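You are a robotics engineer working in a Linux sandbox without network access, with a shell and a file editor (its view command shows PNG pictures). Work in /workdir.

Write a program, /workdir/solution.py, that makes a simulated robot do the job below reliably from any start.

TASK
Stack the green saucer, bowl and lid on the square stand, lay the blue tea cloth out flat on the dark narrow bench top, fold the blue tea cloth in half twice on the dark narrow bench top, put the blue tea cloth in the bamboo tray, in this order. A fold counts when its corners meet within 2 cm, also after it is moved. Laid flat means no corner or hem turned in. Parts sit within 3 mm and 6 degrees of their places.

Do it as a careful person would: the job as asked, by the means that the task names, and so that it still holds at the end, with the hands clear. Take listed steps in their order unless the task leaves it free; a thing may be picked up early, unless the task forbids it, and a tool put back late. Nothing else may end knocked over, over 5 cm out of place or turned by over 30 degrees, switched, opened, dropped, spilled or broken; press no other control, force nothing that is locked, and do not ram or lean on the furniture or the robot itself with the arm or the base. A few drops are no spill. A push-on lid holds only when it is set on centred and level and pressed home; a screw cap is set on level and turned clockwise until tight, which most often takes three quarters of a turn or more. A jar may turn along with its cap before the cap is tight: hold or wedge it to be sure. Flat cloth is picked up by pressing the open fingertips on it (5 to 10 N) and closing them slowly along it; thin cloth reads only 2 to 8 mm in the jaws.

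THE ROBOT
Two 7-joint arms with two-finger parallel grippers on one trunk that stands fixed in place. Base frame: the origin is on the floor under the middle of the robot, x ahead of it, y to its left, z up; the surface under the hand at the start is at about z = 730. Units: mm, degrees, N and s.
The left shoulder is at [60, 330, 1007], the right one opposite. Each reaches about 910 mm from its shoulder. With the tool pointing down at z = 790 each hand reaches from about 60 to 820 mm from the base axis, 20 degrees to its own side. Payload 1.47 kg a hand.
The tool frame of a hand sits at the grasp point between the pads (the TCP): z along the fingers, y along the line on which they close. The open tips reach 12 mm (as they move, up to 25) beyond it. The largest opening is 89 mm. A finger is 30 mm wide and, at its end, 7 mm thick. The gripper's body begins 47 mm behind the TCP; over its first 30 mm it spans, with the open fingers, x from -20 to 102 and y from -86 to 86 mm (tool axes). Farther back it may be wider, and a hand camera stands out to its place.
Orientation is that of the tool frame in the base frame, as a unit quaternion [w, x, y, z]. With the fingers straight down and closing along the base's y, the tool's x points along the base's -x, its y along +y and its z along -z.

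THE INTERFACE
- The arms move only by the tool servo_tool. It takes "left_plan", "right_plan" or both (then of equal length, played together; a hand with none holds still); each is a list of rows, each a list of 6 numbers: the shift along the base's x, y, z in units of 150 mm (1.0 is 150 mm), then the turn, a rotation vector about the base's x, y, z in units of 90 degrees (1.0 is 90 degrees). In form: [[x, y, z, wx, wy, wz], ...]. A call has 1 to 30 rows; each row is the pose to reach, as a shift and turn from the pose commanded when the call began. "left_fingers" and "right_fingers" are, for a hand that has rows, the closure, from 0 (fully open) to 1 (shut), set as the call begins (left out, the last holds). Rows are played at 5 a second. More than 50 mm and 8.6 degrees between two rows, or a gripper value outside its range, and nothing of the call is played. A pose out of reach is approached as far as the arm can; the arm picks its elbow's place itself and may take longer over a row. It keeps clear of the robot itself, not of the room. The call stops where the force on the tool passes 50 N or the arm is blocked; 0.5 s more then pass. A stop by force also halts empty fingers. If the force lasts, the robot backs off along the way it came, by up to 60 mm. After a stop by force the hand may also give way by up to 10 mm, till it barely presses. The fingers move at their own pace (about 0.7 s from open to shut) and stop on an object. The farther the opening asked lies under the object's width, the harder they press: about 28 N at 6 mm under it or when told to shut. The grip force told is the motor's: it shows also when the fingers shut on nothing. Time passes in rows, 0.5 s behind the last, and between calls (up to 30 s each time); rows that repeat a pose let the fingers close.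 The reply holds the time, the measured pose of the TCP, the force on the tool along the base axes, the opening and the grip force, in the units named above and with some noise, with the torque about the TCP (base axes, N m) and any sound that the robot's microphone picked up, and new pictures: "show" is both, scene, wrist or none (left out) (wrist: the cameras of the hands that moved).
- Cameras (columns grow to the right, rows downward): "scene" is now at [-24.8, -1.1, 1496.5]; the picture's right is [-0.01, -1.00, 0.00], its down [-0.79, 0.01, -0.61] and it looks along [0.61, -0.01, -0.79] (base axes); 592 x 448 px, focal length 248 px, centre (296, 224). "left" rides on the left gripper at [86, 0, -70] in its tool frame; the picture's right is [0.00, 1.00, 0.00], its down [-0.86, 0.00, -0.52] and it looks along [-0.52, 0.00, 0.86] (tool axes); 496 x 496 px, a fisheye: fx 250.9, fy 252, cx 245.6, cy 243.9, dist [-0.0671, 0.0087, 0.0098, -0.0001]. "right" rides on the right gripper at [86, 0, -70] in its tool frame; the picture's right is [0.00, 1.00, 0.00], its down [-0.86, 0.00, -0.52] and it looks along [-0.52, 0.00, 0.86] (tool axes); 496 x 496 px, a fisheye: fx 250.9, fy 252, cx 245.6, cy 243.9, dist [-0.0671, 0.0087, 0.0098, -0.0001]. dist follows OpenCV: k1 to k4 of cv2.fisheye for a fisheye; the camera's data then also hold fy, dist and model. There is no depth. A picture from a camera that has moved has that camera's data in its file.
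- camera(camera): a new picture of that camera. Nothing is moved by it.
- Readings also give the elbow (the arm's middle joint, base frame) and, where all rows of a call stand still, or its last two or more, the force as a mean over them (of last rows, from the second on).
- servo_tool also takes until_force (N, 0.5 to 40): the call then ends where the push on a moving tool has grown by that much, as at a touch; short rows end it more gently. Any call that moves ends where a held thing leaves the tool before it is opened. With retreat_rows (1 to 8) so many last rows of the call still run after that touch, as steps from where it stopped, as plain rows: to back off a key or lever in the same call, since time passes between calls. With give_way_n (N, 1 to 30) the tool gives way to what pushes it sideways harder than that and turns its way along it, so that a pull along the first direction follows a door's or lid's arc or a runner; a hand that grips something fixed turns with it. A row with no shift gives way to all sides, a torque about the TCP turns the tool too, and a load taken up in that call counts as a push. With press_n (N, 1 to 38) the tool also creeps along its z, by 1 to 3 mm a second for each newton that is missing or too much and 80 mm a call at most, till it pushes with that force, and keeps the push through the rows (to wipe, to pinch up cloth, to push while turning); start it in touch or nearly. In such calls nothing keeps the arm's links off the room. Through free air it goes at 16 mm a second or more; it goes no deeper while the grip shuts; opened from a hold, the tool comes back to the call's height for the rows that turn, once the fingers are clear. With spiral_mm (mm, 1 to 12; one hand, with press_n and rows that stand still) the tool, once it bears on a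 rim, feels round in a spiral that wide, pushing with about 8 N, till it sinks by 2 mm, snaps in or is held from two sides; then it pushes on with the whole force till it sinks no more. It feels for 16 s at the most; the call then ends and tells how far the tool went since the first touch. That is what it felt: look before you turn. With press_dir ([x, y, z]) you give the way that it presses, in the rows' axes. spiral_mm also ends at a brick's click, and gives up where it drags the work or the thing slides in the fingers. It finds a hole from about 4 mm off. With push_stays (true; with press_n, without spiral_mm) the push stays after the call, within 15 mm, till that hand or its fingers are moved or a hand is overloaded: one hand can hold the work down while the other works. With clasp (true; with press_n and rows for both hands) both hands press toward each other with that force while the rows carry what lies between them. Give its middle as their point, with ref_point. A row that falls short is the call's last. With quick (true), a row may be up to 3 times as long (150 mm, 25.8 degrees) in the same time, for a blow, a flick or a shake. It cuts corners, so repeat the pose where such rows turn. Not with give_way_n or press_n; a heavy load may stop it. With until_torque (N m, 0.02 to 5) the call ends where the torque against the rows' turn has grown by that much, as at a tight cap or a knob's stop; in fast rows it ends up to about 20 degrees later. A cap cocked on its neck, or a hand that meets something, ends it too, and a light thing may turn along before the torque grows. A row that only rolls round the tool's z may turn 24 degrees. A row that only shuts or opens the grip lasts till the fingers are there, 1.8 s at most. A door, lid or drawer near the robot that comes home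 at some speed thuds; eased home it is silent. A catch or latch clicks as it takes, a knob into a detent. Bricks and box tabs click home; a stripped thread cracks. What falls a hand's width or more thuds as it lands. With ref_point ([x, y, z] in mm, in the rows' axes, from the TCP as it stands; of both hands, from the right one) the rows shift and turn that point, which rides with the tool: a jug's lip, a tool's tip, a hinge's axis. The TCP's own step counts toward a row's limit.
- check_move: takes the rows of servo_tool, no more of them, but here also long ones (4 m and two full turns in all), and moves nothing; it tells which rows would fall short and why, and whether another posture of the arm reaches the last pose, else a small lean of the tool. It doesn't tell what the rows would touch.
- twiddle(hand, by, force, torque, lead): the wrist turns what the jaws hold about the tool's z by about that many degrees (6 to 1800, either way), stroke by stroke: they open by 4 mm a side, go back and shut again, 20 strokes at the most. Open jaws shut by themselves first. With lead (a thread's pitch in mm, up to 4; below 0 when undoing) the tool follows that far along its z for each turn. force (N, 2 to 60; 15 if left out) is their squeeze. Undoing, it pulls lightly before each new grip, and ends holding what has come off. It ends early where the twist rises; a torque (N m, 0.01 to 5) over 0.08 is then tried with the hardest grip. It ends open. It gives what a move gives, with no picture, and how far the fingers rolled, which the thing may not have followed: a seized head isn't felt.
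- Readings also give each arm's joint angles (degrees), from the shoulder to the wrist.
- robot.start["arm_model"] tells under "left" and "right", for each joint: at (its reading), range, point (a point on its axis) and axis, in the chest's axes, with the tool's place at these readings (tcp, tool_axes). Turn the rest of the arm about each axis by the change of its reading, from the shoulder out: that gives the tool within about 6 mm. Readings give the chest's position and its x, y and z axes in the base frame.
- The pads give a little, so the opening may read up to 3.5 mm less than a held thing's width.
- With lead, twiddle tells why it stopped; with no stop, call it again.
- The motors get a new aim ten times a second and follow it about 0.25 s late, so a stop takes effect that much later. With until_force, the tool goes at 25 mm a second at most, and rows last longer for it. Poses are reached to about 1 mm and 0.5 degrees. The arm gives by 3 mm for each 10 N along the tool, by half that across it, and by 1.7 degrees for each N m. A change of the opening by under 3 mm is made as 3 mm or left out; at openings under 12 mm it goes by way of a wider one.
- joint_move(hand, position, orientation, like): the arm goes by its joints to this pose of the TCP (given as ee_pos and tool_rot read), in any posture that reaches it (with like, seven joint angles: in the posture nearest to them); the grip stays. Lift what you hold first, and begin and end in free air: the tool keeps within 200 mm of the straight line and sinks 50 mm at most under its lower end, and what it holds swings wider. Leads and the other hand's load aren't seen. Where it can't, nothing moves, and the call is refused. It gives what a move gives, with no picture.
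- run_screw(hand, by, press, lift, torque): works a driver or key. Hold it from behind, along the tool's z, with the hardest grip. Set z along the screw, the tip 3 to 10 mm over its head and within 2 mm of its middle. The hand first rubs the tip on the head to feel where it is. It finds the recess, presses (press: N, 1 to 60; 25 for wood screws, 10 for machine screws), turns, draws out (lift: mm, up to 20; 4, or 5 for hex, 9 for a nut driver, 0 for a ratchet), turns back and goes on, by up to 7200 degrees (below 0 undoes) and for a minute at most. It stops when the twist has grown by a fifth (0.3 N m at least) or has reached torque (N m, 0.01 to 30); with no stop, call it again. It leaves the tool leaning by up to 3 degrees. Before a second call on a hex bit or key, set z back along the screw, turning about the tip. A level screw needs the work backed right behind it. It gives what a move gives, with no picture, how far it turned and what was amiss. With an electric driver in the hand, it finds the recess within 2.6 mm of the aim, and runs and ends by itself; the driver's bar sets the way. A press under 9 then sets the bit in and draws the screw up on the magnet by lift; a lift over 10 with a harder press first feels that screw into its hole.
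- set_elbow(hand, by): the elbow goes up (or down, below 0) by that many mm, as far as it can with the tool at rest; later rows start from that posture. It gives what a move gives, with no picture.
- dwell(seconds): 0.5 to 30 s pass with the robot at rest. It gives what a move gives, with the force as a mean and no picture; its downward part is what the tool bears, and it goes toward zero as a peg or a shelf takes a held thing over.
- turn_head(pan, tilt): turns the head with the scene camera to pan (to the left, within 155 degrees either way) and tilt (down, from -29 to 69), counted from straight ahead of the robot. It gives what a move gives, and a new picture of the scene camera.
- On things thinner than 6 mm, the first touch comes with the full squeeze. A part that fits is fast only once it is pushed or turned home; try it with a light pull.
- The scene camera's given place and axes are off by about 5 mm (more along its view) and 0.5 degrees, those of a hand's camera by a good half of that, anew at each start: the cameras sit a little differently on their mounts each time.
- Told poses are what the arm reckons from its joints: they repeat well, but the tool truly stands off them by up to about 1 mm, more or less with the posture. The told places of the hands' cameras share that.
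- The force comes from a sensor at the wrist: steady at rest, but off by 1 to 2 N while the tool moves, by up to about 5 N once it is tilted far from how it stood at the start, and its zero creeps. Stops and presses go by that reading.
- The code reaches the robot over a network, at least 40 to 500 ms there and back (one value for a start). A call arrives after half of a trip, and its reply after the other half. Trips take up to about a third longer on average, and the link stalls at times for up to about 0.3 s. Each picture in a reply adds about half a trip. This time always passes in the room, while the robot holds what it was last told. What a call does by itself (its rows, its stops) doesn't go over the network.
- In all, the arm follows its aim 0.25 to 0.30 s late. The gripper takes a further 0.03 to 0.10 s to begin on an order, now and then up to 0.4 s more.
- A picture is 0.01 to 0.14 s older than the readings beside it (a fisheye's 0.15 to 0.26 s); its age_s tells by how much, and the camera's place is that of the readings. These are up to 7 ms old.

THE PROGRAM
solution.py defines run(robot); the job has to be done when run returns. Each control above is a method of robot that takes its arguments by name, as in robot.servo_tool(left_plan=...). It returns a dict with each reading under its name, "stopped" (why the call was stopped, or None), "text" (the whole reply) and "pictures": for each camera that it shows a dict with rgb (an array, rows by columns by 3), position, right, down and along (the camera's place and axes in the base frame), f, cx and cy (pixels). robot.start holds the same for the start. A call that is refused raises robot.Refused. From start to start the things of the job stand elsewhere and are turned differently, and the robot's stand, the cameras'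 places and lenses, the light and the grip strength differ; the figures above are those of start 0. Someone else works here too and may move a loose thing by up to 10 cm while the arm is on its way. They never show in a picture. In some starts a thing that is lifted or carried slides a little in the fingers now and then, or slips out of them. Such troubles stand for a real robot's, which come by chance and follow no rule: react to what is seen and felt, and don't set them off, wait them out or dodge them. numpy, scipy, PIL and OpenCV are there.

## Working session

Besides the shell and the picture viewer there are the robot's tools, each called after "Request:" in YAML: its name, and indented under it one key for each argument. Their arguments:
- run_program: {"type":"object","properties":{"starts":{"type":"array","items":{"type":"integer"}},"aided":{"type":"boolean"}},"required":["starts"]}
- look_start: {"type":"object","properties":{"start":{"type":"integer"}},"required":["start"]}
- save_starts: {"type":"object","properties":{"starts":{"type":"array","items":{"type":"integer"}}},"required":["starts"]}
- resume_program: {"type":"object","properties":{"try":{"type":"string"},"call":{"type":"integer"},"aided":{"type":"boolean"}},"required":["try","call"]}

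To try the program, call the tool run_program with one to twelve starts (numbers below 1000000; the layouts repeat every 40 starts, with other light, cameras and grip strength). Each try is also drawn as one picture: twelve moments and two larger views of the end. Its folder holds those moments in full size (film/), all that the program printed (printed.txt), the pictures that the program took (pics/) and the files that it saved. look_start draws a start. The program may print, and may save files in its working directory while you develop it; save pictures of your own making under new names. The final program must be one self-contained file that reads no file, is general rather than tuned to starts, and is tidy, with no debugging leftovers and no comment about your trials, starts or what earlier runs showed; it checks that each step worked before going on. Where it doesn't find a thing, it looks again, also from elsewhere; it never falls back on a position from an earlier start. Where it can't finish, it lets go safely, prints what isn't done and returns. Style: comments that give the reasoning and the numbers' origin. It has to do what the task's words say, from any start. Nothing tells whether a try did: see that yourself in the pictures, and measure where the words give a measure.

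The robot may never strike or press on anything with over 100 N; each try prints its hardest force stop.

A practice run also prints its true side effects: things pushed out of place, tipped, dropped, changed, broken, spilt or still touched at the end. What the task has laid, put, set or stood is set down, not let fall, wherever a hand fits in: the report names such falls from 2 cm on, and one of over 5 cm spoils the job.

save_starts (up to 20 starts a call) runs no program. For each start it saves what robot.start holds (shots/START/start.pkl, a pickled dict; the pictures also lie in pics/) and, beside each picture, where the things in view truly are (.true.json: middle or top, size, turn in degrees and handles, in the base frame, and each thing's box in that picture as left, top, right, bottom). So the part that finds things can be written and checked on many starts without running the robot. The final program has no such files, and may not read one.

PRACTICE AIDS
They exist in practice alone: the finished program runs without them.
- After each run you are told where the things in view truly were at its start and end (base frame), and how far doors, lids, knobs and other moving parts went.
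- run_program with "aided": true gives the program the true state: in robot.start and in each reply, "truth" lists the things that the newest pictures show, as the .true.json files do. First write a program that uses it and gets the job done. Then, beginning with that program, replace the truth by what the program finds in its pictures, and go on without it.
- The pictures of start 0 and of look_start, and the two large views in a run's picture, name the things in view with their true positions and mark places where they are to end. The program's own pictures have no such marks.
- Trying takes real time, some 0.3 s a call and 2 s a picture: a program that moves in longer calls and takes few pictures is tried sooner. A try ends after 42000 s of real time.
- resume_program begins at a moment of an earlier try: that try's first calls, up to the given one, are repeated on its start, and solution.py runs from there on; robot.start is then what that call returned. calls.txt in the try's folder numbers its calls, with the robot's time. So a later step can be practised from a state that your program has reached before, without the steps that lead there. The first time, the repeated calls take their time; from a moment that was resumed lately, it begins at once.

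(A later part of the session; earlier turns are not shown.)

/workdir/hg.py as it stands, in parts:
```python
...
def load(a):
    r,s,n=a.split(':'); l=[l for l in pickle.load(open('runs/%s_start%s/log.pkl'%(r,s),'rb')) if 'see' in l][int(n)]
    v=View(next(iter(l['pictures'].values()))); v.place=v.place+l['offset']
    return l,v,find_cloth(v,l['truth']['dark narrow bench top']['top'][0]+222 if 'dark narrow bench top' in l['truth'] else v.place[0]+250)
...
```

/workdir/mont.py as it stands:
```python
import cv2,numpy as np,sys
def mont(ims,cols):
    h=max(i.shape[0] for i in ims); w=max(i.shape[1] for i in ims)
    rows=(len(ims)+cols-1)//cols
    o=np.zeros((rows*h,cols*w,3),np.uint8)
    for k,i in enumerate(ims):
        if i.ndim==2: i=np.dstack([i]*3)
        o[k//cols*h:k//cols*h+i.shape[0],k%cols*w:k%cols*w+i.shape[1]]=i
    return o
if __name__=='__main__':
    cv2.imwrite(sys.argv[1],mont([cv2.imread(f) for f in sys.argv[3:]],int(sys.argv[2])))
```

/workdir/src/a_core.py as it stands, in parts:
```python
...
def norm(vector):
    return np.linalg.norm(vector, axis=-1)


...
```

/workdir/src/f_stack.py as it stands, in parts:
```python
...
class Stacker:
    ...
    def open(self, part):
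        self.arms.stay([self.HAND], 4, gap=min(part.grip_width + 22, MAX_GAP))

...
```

```bash
cd /workdir && cut -c1-220 runs/074_start49/dev.txt | tail -32; cat pv.py | head -30; cat sm.py
```

```text
 #114 pinched gap 2.1 2.4 | 436,133,1 677,126,1 676,-145,1 434,-145,1 top14 op0.87 L 241 271 242 278 D 367 364 
 #115 up      gap 2.1 2.4 | 531,133,48 538,123,46 532,-146,49 533,-145,44 top183 op0.10 PAIRS 5 12 
 #117 drawn   gap 2.1 2.4 | 450,132,1 449,126,1 450,-146,1 447,-146,1 top23 op0.48 PAIRS 3 6 
 #123 see     gap 26.7 27.3 | 450,132,1 449,126,1 450,-146,1 447,-146,1 top12 op0.50 PAIRS 3 6 | d 140 140 w 285 278 dent 5.2
   over 95.1 yaw -0.7
 #131 see     gap 26.7 69.6 | 668,44,1 662,45,1 391,52,0 392,56,1 top11 op0.50 PAIRS 4 6 | d 271 265 w 139 138 dent 4.6
   over 12.8 yaw -2.8
 #137 up11    gap 26.7 85.5 | 668,44,1 662,45,1 395,52,11 394,55,12 top22 op0.49 PAIRS 3 6 
 #144 shut    gap 26.7 2.1 | 668,44,1 662,45,1 398,52,16 397,55,17 top26 op0.49 PAIRS 3 6 
 #145 over    gap 26.7 2.1 | 669,44,1 662,45,1 653,39,29 656,44,29 top32 op0.26 SPREAD 32.6 moved end 639.6 lean [-9.9  0.5]
 #150 see     gap 26.7 39.9 | 669,45,1 662,46,1 666,41,4 670,44,3 top11 op0.26 SPREAD 8.5 | d 146 143 w 145 140 dent 4.0
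   over -127.4 yaw -4.2
 #158 see     gap 26.7 70.5 | 516,-89,1 517,-82,1 512,-86,4 515,-90,3 top11 op0.26 SPREAD 8.5 | d 128 117 w 141 144 dent 3.7
   out of tray 223
   over 18.8 yaw -2.1
 #167 up17    gap 26.7 87.6 | 517,-89,1 518,-82,1 513,-86,4 516,-90,3 top22 op0.26 SPREAD 8.5 
 #174 shut    gap 26.7 8.4 | 516,-89,1 517,-82,1 512,-85,4 515,-90,3 top23 op0.25 SPREAD 8.5 
   [175] stopped in row 3 (right hand): the held thing left the tool; the commanded pose is now the measured one
  !! stopped in row 3 (right hand): the held thing left the tool; the commanded pose is now the measured one
 #184 see     gap 39.9 39.6 | 563,-71,7 561,-60,8 575,-71,1 570,-74,1 top16 op0.27 SPREAD 19.1 | d 138 149 w 142 142 dent 6.6
   out of tray 230
   over -167.4 yaw -0.9
 #196 see     gap 39.9 69.6 | 377,-71,3 375,-61,3 389,-71,-2 385,-75,-2 top13 op0.27 SPREAD 17.9 | d 120 124 w 142 144 dent 5.1
   out of tray 232
   over 19.0 yaw 0.2
 #205 up18    gap 39.9 87.6 | 382,-72,13 382,-64,16 390,-70,2 386,-73,3 top28 op0.26 SPREAD 17.2 
 #212 shut    gap 39.9 8.4 | 383,-71,22 384,-64,25 388,-70,7 383,-73,9 top28 op0.26 SPREAD 19.4 
 #213 hang    gap 39.9 2.7 | 472,-71,185 480,-63,189 460,-66,168 462,-71,174 top189 op0.08 SPREAD 29.2 
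 #215 in      gap 39.9 3.3 | 663,-325,31 655,-318,41 661,-318,12 665,-322,16 top41 op0.25 SPREAD 29.6 
 #221 see     gap 39.9 24.0 | 664,-334,11 655,-333,11 663,-319,6 668,-323,6 top21 op0.28 SPREAD 17.1 | d 144 140 w 139 151 dent 8.0
   out of tray -10
 #224 END     gap 39.9 24.0 | 664,-334,11 655,-333,11 663,-319,6 668,-323,6 top21 op0.28 SPREAD 17.1 real 1112
# pv.py run cols size call...: wrist pictures of these calls
import sys,pickle,cv2,numpy as np
from mont import mont
d=sys.argv[1]; cols,size=map(int,sys.argv[2:4]); ns=list(map(int,sys.argv[4:]))
L={l['n']:l for l in pickle.load(open('runs/%s/log.pkl'%d,'rb'))}
ims=[]
for n in ns:
    k=min(L,key=lambda k:abs(k-n)); im=np.array(next(iter(L[k]['pictures'].values()))['rgb'])[20:320,96:396,::-1]
    im=cv2.resize(im,(size,size),interpolation=cv2.INTER_CUBIC); cv2.putText(im,str(k),(4,16),0,.5,(0,255,255),1); ims.append(im)
cv2.imwrite('v/a.png',mont(ims,cols))
# sm.py [run number]: one line a try
import sys,glob,re
n=sys.argv[1] if len(sys.argv)>1 else sorted(glob.glob('runs/*_start*'))[-1][5:8]
for d in sorted(glob.glob('runs/%s_start*'%n),key=lambda d:int(d.split('start')[1])):
    o=[]; last=''
    try: lines=open(d+'/dev.txt').read().split('\n')
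    except FileNotFoundError: print(d,'no log'); continue
    on=False
    for l in lines:
        if l.startswith('STACKED'): on=True; m=re.search(r'#(\d+) edge (\d+) lane (\S+) (\S+)',l); o.append('#%s e%s w%d'%(m[1],m[2],float(m[4])-float(m[3])))
        if not on: continue
        m=re.match(r' #(\d+) (\S+) +gap (\S+) (\S+)',l)
        if m:
            q=re.search(r'(PAIRS \d+ \d+|SPREAD \d+)',l); op=re.search(r'top(\d+) op([\d.]+)',l)
            if m[2].startswith('see'): o.append(q[1].replace('PAIRS ','P').replace('SPREAD ','S').replace(' ','/') if q else op[2][1:] if op and op[2][0]=='0' else '1.' if op else 'see')
            elif m[2]=='shut': o.append('g'+m[4])
            elif m[2]=='END': o.append('END#%s %s'%(m[1],l.split('stack')[-1] if 'stack' in l else l.split()[-1]))
        elif l.startswith('  take'): o.append('LAY')
        elif l.startswith('  fetch'): o.append('fetch')
        elif l.startswith('  pull'): o.append('pull')
        elif l.startswith('  shake'): o.append('shake')
        elif l.startswith('   pushed'): o.append(l.strip())
        elif l.startswith('   heights'): o.append('h%d'%max(map(float,re.findall(r'[\d.]+',l))))
        elif l.startswith('  !!'): o.append('<'+l[5:30]+'>')
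    print(d[5:].replace('_start',':'),' '.join(o),'|',open(d+'/printed.txt').read().strip().split('\n')[-1][:40])
```

```bash
cd /workdir && sed -n 165,180p runs/074_start49/calls.txt | cut -c1-260; grep -h -A1 ' shut ' runs/07[0-4]_*/dev.txt | grep -v '^--' | cut -c1-40 | paste - - | awk '{print $2,$4,$5, "->", $8,$9,$10,$11,$12}' | sort | uniq -c | sort -rn | head -50
```

```text
165 376.4 s servo_tool
166 378.2 s servo_tool
167 380.6 s servo_tool
168 380.7 s camera
169 381.7 s servo_tool
170 382.8 s servo_tool
171 383.8 s servo_tool
172 384.8 s servo_tool
173 385.8 s servo_tool
174 391.8 s servo_tool
175 392.9 s servo_tool
176 394.3 s servo_tool
177 401.1 s servo_tool
178 404.5 s servo_tool
179 406.3 s servo_tool
180 408.1 s servo_tool
      1 shut 39.9 8.4 -> #213 hang gap 39.9 2.7
      1 shut 27.4 2.9 -> #120 over gap 27.4 2.2
      1 shut 27.4 2.5 -> 5 #150 hang gap 27.4
      1 shut 27.4 2.2 -> #127 taut gap 27.4 2.2
      1 shut 27.4 11.5 -> #163 hang gap 27.4 11.2
      1 shut 27.3 2.4 -> 52 #231 in gap 27.3
      1 shut 27.3 2.1 -> 6 #199 taut gap 27.3
      1 shut 27.2 4.4 -> #211 hang gap 27.2 2.3
      1 shut 27.2 2.0 -> #176 taut gap 27.2 2.0
      1 shut 27.1 2.9 -> 4 #172 hang gap 27.1
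      1 shut 27.1 1.9 -> 56 #142 over gap 27.1
      1 shut 27.1 1.9 -> 55 #149 taut gap 27.1
      1 shut 27.1 1.9 -> 42 #180 in gap 27.1
      1 shut 26.9 8.0 -> 5 #206 hang gap 26.9
      1 shut 26.9 7.2 -> 5 #221 hang gap 26.9
      1 shut 26.9 2.9 -> 66 #191 over gap 26.9
      1 shut 26.9 1.9 -> 66 #170 taut gap 26.9
      1 shut 26.8 6.8 -> #179 hang gap 26.8 2.3
      1 shut 26.8 2.3 -> 3 #149 over gap 26.8
      1 shut 26.8 2.1 -> #139 taut gap 26.8 2.1
      1 shut 26.8 0.0 -> 4 #169 END gap 26.8
      1 shut 26.7 8.4 -> 5 [175] stopped in row
      1 shut 26.7 2.4 -> 4 #171 hang gap 26.7
      1 shut 26.7 2.4 -> #128 taut gap 26.7 2.0
      1 shut 26.7 2.1 -> 66 #145 over gap 26.7
      1 shut 26.7 2.0 -> 6 #159 in gap 26.7
      1 shut 26.7 2.0 -> #141 over gap 26.7 2.0
      1 shut 26.6 2.2 -> 29 #219 taut gap 26.6
      1 shut 26.6 1.9 -> 41 #251 in gap 26.6
```

```bash
cd /workdir && sed -n 70,400p runs/074_start28/dev.txt | grep -v pairs | grep -v awkward | cut -c1-150 | grep -v pinched | head -60; ls runs/074_start28; grep -i -n 'tray' runs/074_start28/*.txt | cut -c1-300 | head
```

```text
  take [386. 135. 314.   4.  -4.] [ 501.   66. -176.    0.    0.]
 #210 taut    gap 2.0 2.0 | 453,-172,66 445,81,58 472,109,279 442,-122,231 top282 op0.14 L 253 224 238 173 D 353 267 
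 #216 opened  gap 48.8 48.0 | 288,-196,-57 294,70,-96 462,114,1 446,-105,0 top20 op0.63 L 269 199 220 191 D 360 251 
 #225 see     gap 48.4 47.6 | 382,-185,22 318,67,1 585,114,1 574,-103,0 top34 op0.85 L 261 271 217 210 D 362 307 | d 286 263 w 240 260 dent 22.4
  take [346.  23. 195.   6.   2.] [ 571.   62. -176.  -11.   -1.]
 #233 taut    gap 1.6 2.0 | 460,129,65 456,117,232 452,-150,229 470,-116,84 top280 op0.11 L 167 267 150 246 D 324 276 
   [236] right hand out of reach, approached as far as the arm can: row 12 (row 12: the arm would meet the robot's body; short by 5.0 mm and 0.0 degre
  !! out of reach
 #246 see     gap 39.6 40.0 | 414,-18,1 548,-5,1 339,-62,1 295,-15,-46 top39 op0.49 | d 281 230 w 163 140 dent 29.3
  take [525.  13. 237.   0.  -0.] [ 318.   -1. -175.    6.    0.]
  !! the fingers are empty
 #260 see     gap 40.0 40.0 | 419,-17,1 542,-6,1 332,-56,1 300,-15,-48 top33 op0.49 | d 269 232 w 155 147 dent 29.6
  take [518.   1.  59.   0.   0.] [ 318.   -1. -175.   11.    1.]
  !! the arms would meet
 #278 see     gap 40.0 39.6 | 365,-30,13 351,-67,3 341,-45,1 541,50,11 top46 op0.33 PAIRS 24 31 | d 226 151 w 199 144 dent 23.4
  take [522.  20. 223.  -4.  -4.] [ 370.  -58. -186.    6.   -1.]
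 #286 taut    gap 1.6 2.4 | 449,-11,153 429,-18,67 439,-129,267 425,129,266 top283 op0.16 
 #292 opened  gap 48.4 48.4 | 308,-21,5 283,-68,-61 391,-121,8 437,125,12 top23 op0.45 
 #301 see     gap 48.4 48.0 | 430,-20,5 352,-68,2 514,-122,9 554,125,3 top22 op0.53 | d 241 243 w 134 266 dent 31.7
  pull [417.  65. 177.] [ 584.   93. -210.] to 270
 #311 see     gap 0.0 0.0 | 369,16,2 292,-39,2 448,-77,12 480,180,17 top28 op0.53 | d 227 228 w 143 278 dent 30.5
  fetch [ 32. -64.] 0
 #319 see     gap 55.2 0.0 | 404,-49,5 341,-117,2 502,-114,12 475,141,17 top25 op0.53 | d 228 248 w 140 272 dent 29.2
  fetch [ -2. -22.] 85
 #331 see     gap 55.2 55.2 | 474,-79,20 457,-141,1 565,-34,12 326,58,14 top34 op0.47 | d 281 102 w 238 208 dent 35.8
  pull [556.  -9. 270.] [ 407. -114. -206.] to 270
 #343 see     gap 0.0 0.0 | 417,-130,1 439,-138,2 550,-148,2 407,32,21 top35 op0.40 | d 80 318 w 211 184 dent 34.9
  take [560. -97. 178. -11.   0.] [ 372.  -92. -220.    0.    0.]
 #351 taut    gap 2.8 2.4 | 455,-53,281 460,-42,137 467,84,244 385,1,128 top299 op0.17 
 #358 opened  gap 48.4 48.8 | 443,-51,11 345,-48,3 473,93,9 278,-11,1 top28 op0.37 
 #367 see     gap 48.0 48.4 | 583,-53,8 467,-50,1 594,93,15 397,-11,1 top24 op0.38 | d 258 283 w 263 28 dent 43.2
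  fetch [-57.  -0.] -126
 #379 see     gap 48.0 55.2 | 410,-46,9 470,51,1 538,-124,14 541,89,1 top24 op0.39 | d 75 293 w 169 213 dent 26.2
  pull [525.  69. 262.] [ 557. -107. -265.] to 270
 #392 see     gap 0.0 0.0 | 422,-42,11 486,44,3 538,-135,16 578,125,2 top27 op0.50 | d 114 285 w 220 215 dent 26.8
  take [529. 101.  97.   0.   0.] [ 527. -121. -269.    0.    0.]
 #400 taut    gap 2.0 2.0 | 412,93,70 486,-49,160 472,-130,192 452,126,230 top283 op0.17 
   [403] right hand out of reach, approached as far as the arm can: row 13 (row 13: the arm would meet the robot's body; short by 4.0 mm and 0.0 degre
  !! out of reach
 #413 see     gap 40.0 40.0 | 372,23,1 282,-91,-9 346,6,3 554,11,1 top35 op0.42 | d 273 145 w 223 205 dent 33.7
  take [361.  25. 155.   0.   0.] [ 556.  -50. -182.   -6.    0.]
 #421 taut    gap 2.4 2.0 | 488,-49,97 446,41,46 440,106,262 437,-121,221 top282 op0.14 
   [424] right hand out of reach, approached as far as the arm can: row 13 (row 13: the arm would meet the robot's body; short by 5.0 mm and 0.0 degre
  !! out of reach
 #434 see     gap 40.4 40.0 | 277,-11,-52 427,27,1 584,-5,20 399,-90,3 top38 op0.44 | d 234 286 w 211 150 dent 76.5
  pull [418.  36. 193.] [ 576.  -14. -202.] to 270
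 #445 see     gap 0.0 0.0 | 276,-30,-44 407,38,1 573,55,12 423,-88,10 top40 op0.45 | d 291 234 w 159 179 dent 40.6
  take [542.  32.  89.   0.   0.] [ 345.  -53. -121.    0.    0.]
  !! the arms would meet
 #463 see     gap 40.0 40.0 | 552,-98,1 357,22,28 278,-5,2 457,-61,1 top47 op0.36 | d 230 298 w 126 107 dent 25.6
  take [561. -45. 149.  -5.   3.] [ 336.    5. -202.   15.   -6.]
 #471 taut    gap 2.0 2.0 | 470,133,237 412,-99,208 469,-181,268 495,-22,152 top290 op0.22 
 #478 opened  gap 48.8 48.4 | 483,117,16 322,-69,30 449,-162,2 440,-10,1 top43 op0.33 
 #487 see     gap 48.4 47.6 | 611,109,6 450,-72,29 586,-169,1 562,-11,1 top39 op0.35 | d 160 191 w 304 185 dent 52.4
  fetch [-82.  11.] 0
 #499 see     gap 48.4 54.8 | 532,119,9 365,-59,26 526,-148,1 484,2,1 top31 op0.35 | d 149 166 w 129 308 dent 18.3
 #499 END     gap 48.4 54.8 | 532,119,9 365,-59,26 526,-148,1 484,2,1 top31 op0.35 real 3184
calls.txt
dev.txt
film
film.png
log.pkl
pics
printed.txt
solution.py
states.pkl
```

```bash
cd /workdir && cat hv.py; python3 pv.py 074_start28 3 400 106 123 171
```

```text
# hv.py cols size run:call ... : raw close crops of cloth looks (call 0 = first look), true corners marked
import sys,pickle,cv2,numpy as np,glob
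from mont import mont
exec(''.join(open(f).read() for f in sorted(glob.glob('src/[a-d]_*.py'))))
cols,size=map(int,sys.argv[1:3]); ims=[]
for a in sys.argv[3:]:
    r,s,*ns=a.split(':'); L=[l for l in pickle.load(open('runs/%s_start%s/log.pkl'%(r,s),'rb')) if 'see' in l]
    for l in ([L[int(n)] for n in ns] if ns else L):
        v=View(next(iter(l['pictures'].values()))); v.place=v.place+l['offset']
        t=l['truth'].get('blue tea cloth'); cl=find_cloth(v,l['truth']['dark narrow bench top']['top'][0]+222 if 'dark narrow bench top' in l['truth'] else v.place[0]+250)
        c=cl.middle; half=170; g=at_height(grid(c,half,2*half/size),731)[::-1,::-1]
        im=np.stack([v.sample(v.rgb[...,k],g) for k in(2,1,0)],-1).clip(0,255).astype(np.uint8).copy()
        px=lambda p:tuple(int(x) for x in ((c[1]+half-p[1])*size/2/half,(c[0]+half-p[0])*size/2/half))
        if t:
            for i,p in enumerate(np.array(t['own_corners'],float)):
                q=v.place+(p-v.place)*(731-v.place[2])/(p[2]-v.place[2]); cv2.circle(im,px(q),3,(0,0,255),-1); cv2.putText(im,'%d'%i+('^%d'%(p[2]-730) if p[2]>738 else ''),px(q),0,.4,(0,255,255),1)
        for tip in cl.tips(): cv2.circle(im,px(tip.place),int(3+8*tip.likeness),(0,255,0) if tip.likeness>.6 else (255,255,0),1)
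        cv2.putText(im,'%s:%s #%d'%(r,s,l['n']),(3,13),0,.45,(255,255,255),1); ims.append(cv2.resize(im,(size,size)))
cv2.imwrite('v/a.png',mont(ims,cols))
```

View /workdir/v/a.png

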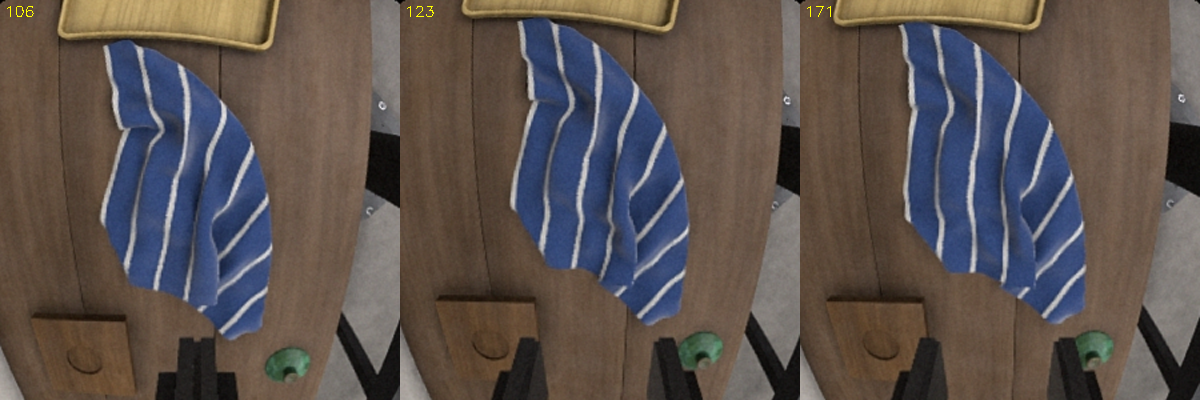

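```bash
cd /workdir && python3 - <<'E'
import pickle,numpy as np
L=pickle.load(open('runs/074_start28/log.pkl','rb'))
last=None
for l in L:
    for k,t in l['truth'].items():
        if 'tray' in k:
            c=np.array(t.get('centre') or t.get('top'))
            if last is None or np.linalg.norm(c-last)>2: print(l['n'],c,t.get('yaw',t.get('turn')))
            last=c
E
```

```text
4 [ 500. -255.  735.] -90.0
4 [ 500. -255.  739.] -90.0
6 [ 500. -255.  735.] -90.0
6 [ 500. -255.  739.] -90.0
8 [ 500. -255.  735.] -90.0
8 [ 500. -255.  739.] -90.0
11 [ 500. -255.  735.] -90.0
11 [ 500. -255.  739.] -90.0
12 [ 500. -255.  735.] -90.0
12 [ 500. -255.  739.] -90.0
16 [ 500. -255.  735.] -90.0
16 [ 500. -255.  739.] -90.0
18 [ 500. -255.  735.] -90.0
18 [ 500. -255.  739.] -90.0
21 [ 500. -255.  735.] -90.0
21 [ 500. -255.  739.] -90.0
24 [ 500. -255.  735.] -90.0
24 [ 500. -255.  739.] -90.0
26 [ 500. -255.  735.] -90.0
26 [ 500. -255.  739.] -90.0
37 [ 500. -255.  735.] -90.0
37 [ 500. -255.  739.] -90.0
58 [ 500. -255.  735.] -90.0
58 [ 500. -255.  739.] -90.0
79 [ 500. -255.  735.] -90.0
79 [ 500. -255.  739.] -90.0
92 [ 500. -255.  735.] -90.0
92 [ 500. -255.  739.] -90.0
106 [ 487. -238.  735.] -99.0
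106 [ 487. -238.  739.] -99.0
123 [ 495. -236.  735.] -100.0
123 [ 495. -236.  739.] -100.0
139 [ 494. -237.  735.] -100.0
139 [ 494. -237.  739.] -100.0
155 [ 499. -236.  735.] -100.0
155 [ 499. -236.  739.] -100.0
171 [ 511. -235.  735.] -100.0
171 [ 511. -235.  739.] -100.0
187 [ 498. -241.  735.] -100.0
187 [ 498. -241.  739.] -100.0
201 [ 485. -243.  735.] -100.0
201 [ 485. -243.  739.] -100.0
225 [ 485. -243.  735.] -100.0
225 [ 485. -243.  739.] -100.0
246 [ 485. -243.  735.] -100.0
246 [ 485. -243.  739.] -100.0
260 [ 485. -243.  735.] -100.0
260 [ 485. -243.  739.] -100.0
278 [ 485. -243.  735.] -100.0
278 [ 485. -243.  739.] -100.0
301 [ 485. -243.  735.] -100.0
301 [ 485. -243.  739.] -100.0
311 [ 485. -243.  735.] -100.0
311 [ 485. -243.  739.] -100.0
319 [ 485. -243.  735.] -100.0
319 [ 485. -243.  739.] -100.0
331 [ 485. -243.  735.] -100.0
331 [ 485. -243.  739.] -100.0
343 [ 485. -243.  735.] -100.0
343 [ 485. -243.  739.] -100.0
367 [ 502. -251.  735.] -105.0
367 [ 502. -251.  739.] -105.0
379 [ 502. -251.  735.] -105.0
379 [ 502. -251.  739.] -105.0
392 [ 502. -251.  735.] -105.0
392 [ 502. -251.  739.] -105.0
413 [ 502. -251.  735.] -105.0
413 [ 502. -251.  739.] -105.0
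434 [ 502. -251.  735.] -105.0
434 [ 502. -251.  739.] -105.0
445 [ 502. -251.  735.] -105.0
445 [ 502. -251.  739.] -105.0
463 [ 502. -251.  735.] -105.0
463 [ 502. -251.  739.] -105.0
487 [ 557. -277.  735.] -127.0
487 [ 557. -277.  739.] -127.0
499 [ 557. -277.  735.] -127.0
499 [ 557. -277.  739.] -127.0
```

```bash
cd /workdir && cat > mv.py <<'E'
import pickle,numpy as np,glob,sys
for d in sorted(glob.glob('runs/*_start*')):
    if int(d[5:8])<int(sys.argv[1]): continue
    try: L=pickle.load(open(d+'/log.pkl','rb'))
    except Exception: continue
    o=[]
    for name in('bamboo tray','square brewing stand'):
        last=None
        for l in L:
            t=l['truth'].get(name)
            if t:
                c=np.array(t.get('centre') or t.get('top'))[:2]
                if last is not None and np.linalg.norm(c-last)>6: o.append('%s#%d %s'%(name[-5:],l['n'],(c-last).round()))
                last=c
    if o: print(d[5:],'; '.join(o[:4]))
E
time python3 mv.py 20
```

```text
026_start14 stand#36 [ 11. -12.]
041_start5  tray#116 [   9. -100.]; stand#61 [60. 39.]
044_start5  tray#132 [  1. -74.]
052_start5  tray#136 [  2. -62.]
062_start27 stand#77 [-5. 36.]
062_start32 stand#80 [ 20. 120.]
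067_start27 stand#77 [-4. 37.]
069_start16 stand#130 [64. 55.]
073_start45 stand#170 [89. 18.]
074_start28  tray#106 [-13.  17.];  tray#123 [8. 2.];  tray#171 [12.  1.];  tray#187 [-13.  -6.]
real	0m6.082s
user	0m0.546s
sys	0m2.226s
```

```bash
cd /workdir && for r in 073_start45 069_start16 052_start5; do echo == $r; grep -v -e pairs -e awkward runs/$r/dev.txt | cut -c1-130 | awk -v r=$r '{n=0; if (match($0,/#[0-9]+/)) n=substr($0,RSTART+1,RLENGTH-1)+0; if(n) cur=n; lo=(r=="073_start45")?135:100; hi=(r=="073_start45")?175:140; if(cur>=lo&&cur<=hi) print}'; done; python3 - <<'E'
import pickle,numpy as np
for d,name in(('073_start45','square brewing stand'),('069_start16','square brewing stand'),('052_start5','bamboo tray')):
    L=pickle.load(open('/workdir/runs/%s/log.pkl'%d,'rb')); print(d,[(l['n'],[round(v) for v in l['truth'][name]['centre'][:2]]) for l in L if name in l['truth'] and 90<l['n']<180])
E
```

```text
== 073_start45
 #135 see     gap 0.0 0.0 | 605,134,4 602,-140,1 326,-137,1 332,137,1 top8 op1.00 L 274 276 274 273 D 389 387 | d 281 281 w 281 28
   heights [ 4.  3.  6. 12.]
 #151 see     gap 0.0 0.0 | 602,135,3 602,-140,1 326,-133,1 329,141,1 top5 op0.99 L 275 276 274 273 D 385 392 | d 278 280 w 278 28
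 #162 see     gap 0.0 0.0 | 606,138,3 601,-136,1 326,-134,1 331,139,1 top6 op0.98 L 274 275 273 275 D 390 385 | d 281 278 w 278 28
   heights [3. 4. 6. 8.]
 #173 pinched gap 1.9 2.2 | 591,140,2 586,-136,1 342,-135,1 348,140,1 top21 op0.89 L 276 244 275 243 D 371 364 
 #174 up      gap 1.9 1.9 | 443,136,47 439,-137,45 439,-141,44 439,131,46 top184 op0.08 PAIRS 4 6 
== 069_start16
 #108 see     gap 0.0 0.0 | 339,-87,2 353,187,2 627,179,1 615,-98,1 top7 op0.99 L 274 274 277 276 D 392 387 | d 281 277 w 278 280 
   heights [5. 3. 4. 4.]
FLAT
  take [577. 164.  88.   0.   0.] [ 564.  -81. -271.    0.    0.]
 #118 pinched gap 1.9 1.9 | 356,-85,2 373,191,1 618,179,1 603,-97,1 top14 op0.90 L 277 245 276 247 D 372 369 
 #120 taut    gap 1.9 1.9 | 449,-87,59 439,186,62 465,185,233 458,-83,227 top281 op0.10 L 273 173 268 168 D 323 316 
  variant 0
 #130 see     gap 42.0 42.0 | 334,-33,1 416,230,2 601,175,1 595,-80,1 top24 op0.79 L 275 193 255 265 D 338 358 | d 177 277 w 310 2
 #130 END     gap 42.0 42.0 | 334,-33,1 416,230,2 601,175,1 595,-80,1 top24 op0.79 L 275 193 255 265 D 338 358 real 471
== 052_start5
 #121 see     gap 26.9 26.2 | 388,-56,1 381,-59,4 378,-56,3 376,-47,1 top15 op0.26 SPREAD 15.0 | d 146 142 w 147 143 dent 4.4
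 #126 stage   gap 26.9 29.4 | 390,-56,1 389,-57,4 382,-55,3 378,-47,1 top17 op0.25 SPREAD 15.2 F10
 #127 stage   gap 26.9 14.1 | 393,-58,1 397,-57,4 390,-55,3 381,-49,1 top21 op0.24 SPREAD 18.1 F10
 #128 stage   gap 26.9 6.4 | 393,-58,1 399,-55,4 392,-55,3 381,-49,1 top23 op0.23 SPREAD 19.2 F9
 #130 pinched gap 26.9 6.1 | 393,-58,1 399,-55,5 392,-55,3 381,-49,1 top23 op0.23 SPREAD 19.4 
 #131 curve   gap 26.9 3.2 | 425,-11,1 431,-20,5 430,-12,3 435,1,1 top26 op0.23 SPREAD 21.7 
None [500.0, -255.0, 739.0]
None [500.0, -255.0, 739.0]
 #135 in      gap 26.9 3.2 | 464,-199,6 445,-209,24 443,-203,21 447,-201,1 top38 op0.21 SPREAD 28.0 
 #138 stage   gap 26.9 14.4 | 465,-198,8 443,-209,26 443,-204,24 446,-198,5 top34 op0.22 SPREAD 30.5 F10
 #139 stage   gap 26.9 30.4 | 466,-199,10 443,-207,26 443,-203,24 446,-197,6 top33 op0.23 SPREAD 29.1 F9
 #140 stage   gap 26.9 50.6 | 467,-200,9 441,-202,22 442,-200,21 447,-196,3 top32 op0.23 SPREAD 29.1 F10
073_start45 [(97, [564, 241]), (99, [564, 241]), (122, [564, 241]), (127, [564, 241]), (135, [564, 241]), (137, [564, 241]), (139, [564, 241]), (143, [564, 241]), (151, [564, 241]), (155, [564, 241]), (162, [564, 241]), (164, [564, 241]), (166, [564, 241]), (170, [653, 259])]
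069_start16 [(97, [609, 273]), (101, [609, 273]), (108, [609, 273]), (110, [609, 273]), (112, [609, 273]), (130, [673, 328])]
052_start5 [(121, [500, -255]), (124, [500, -255]), (132, [500, -255]), (134, [500, -255]), (136, [502, -317]), (143, [502, -317])]
```

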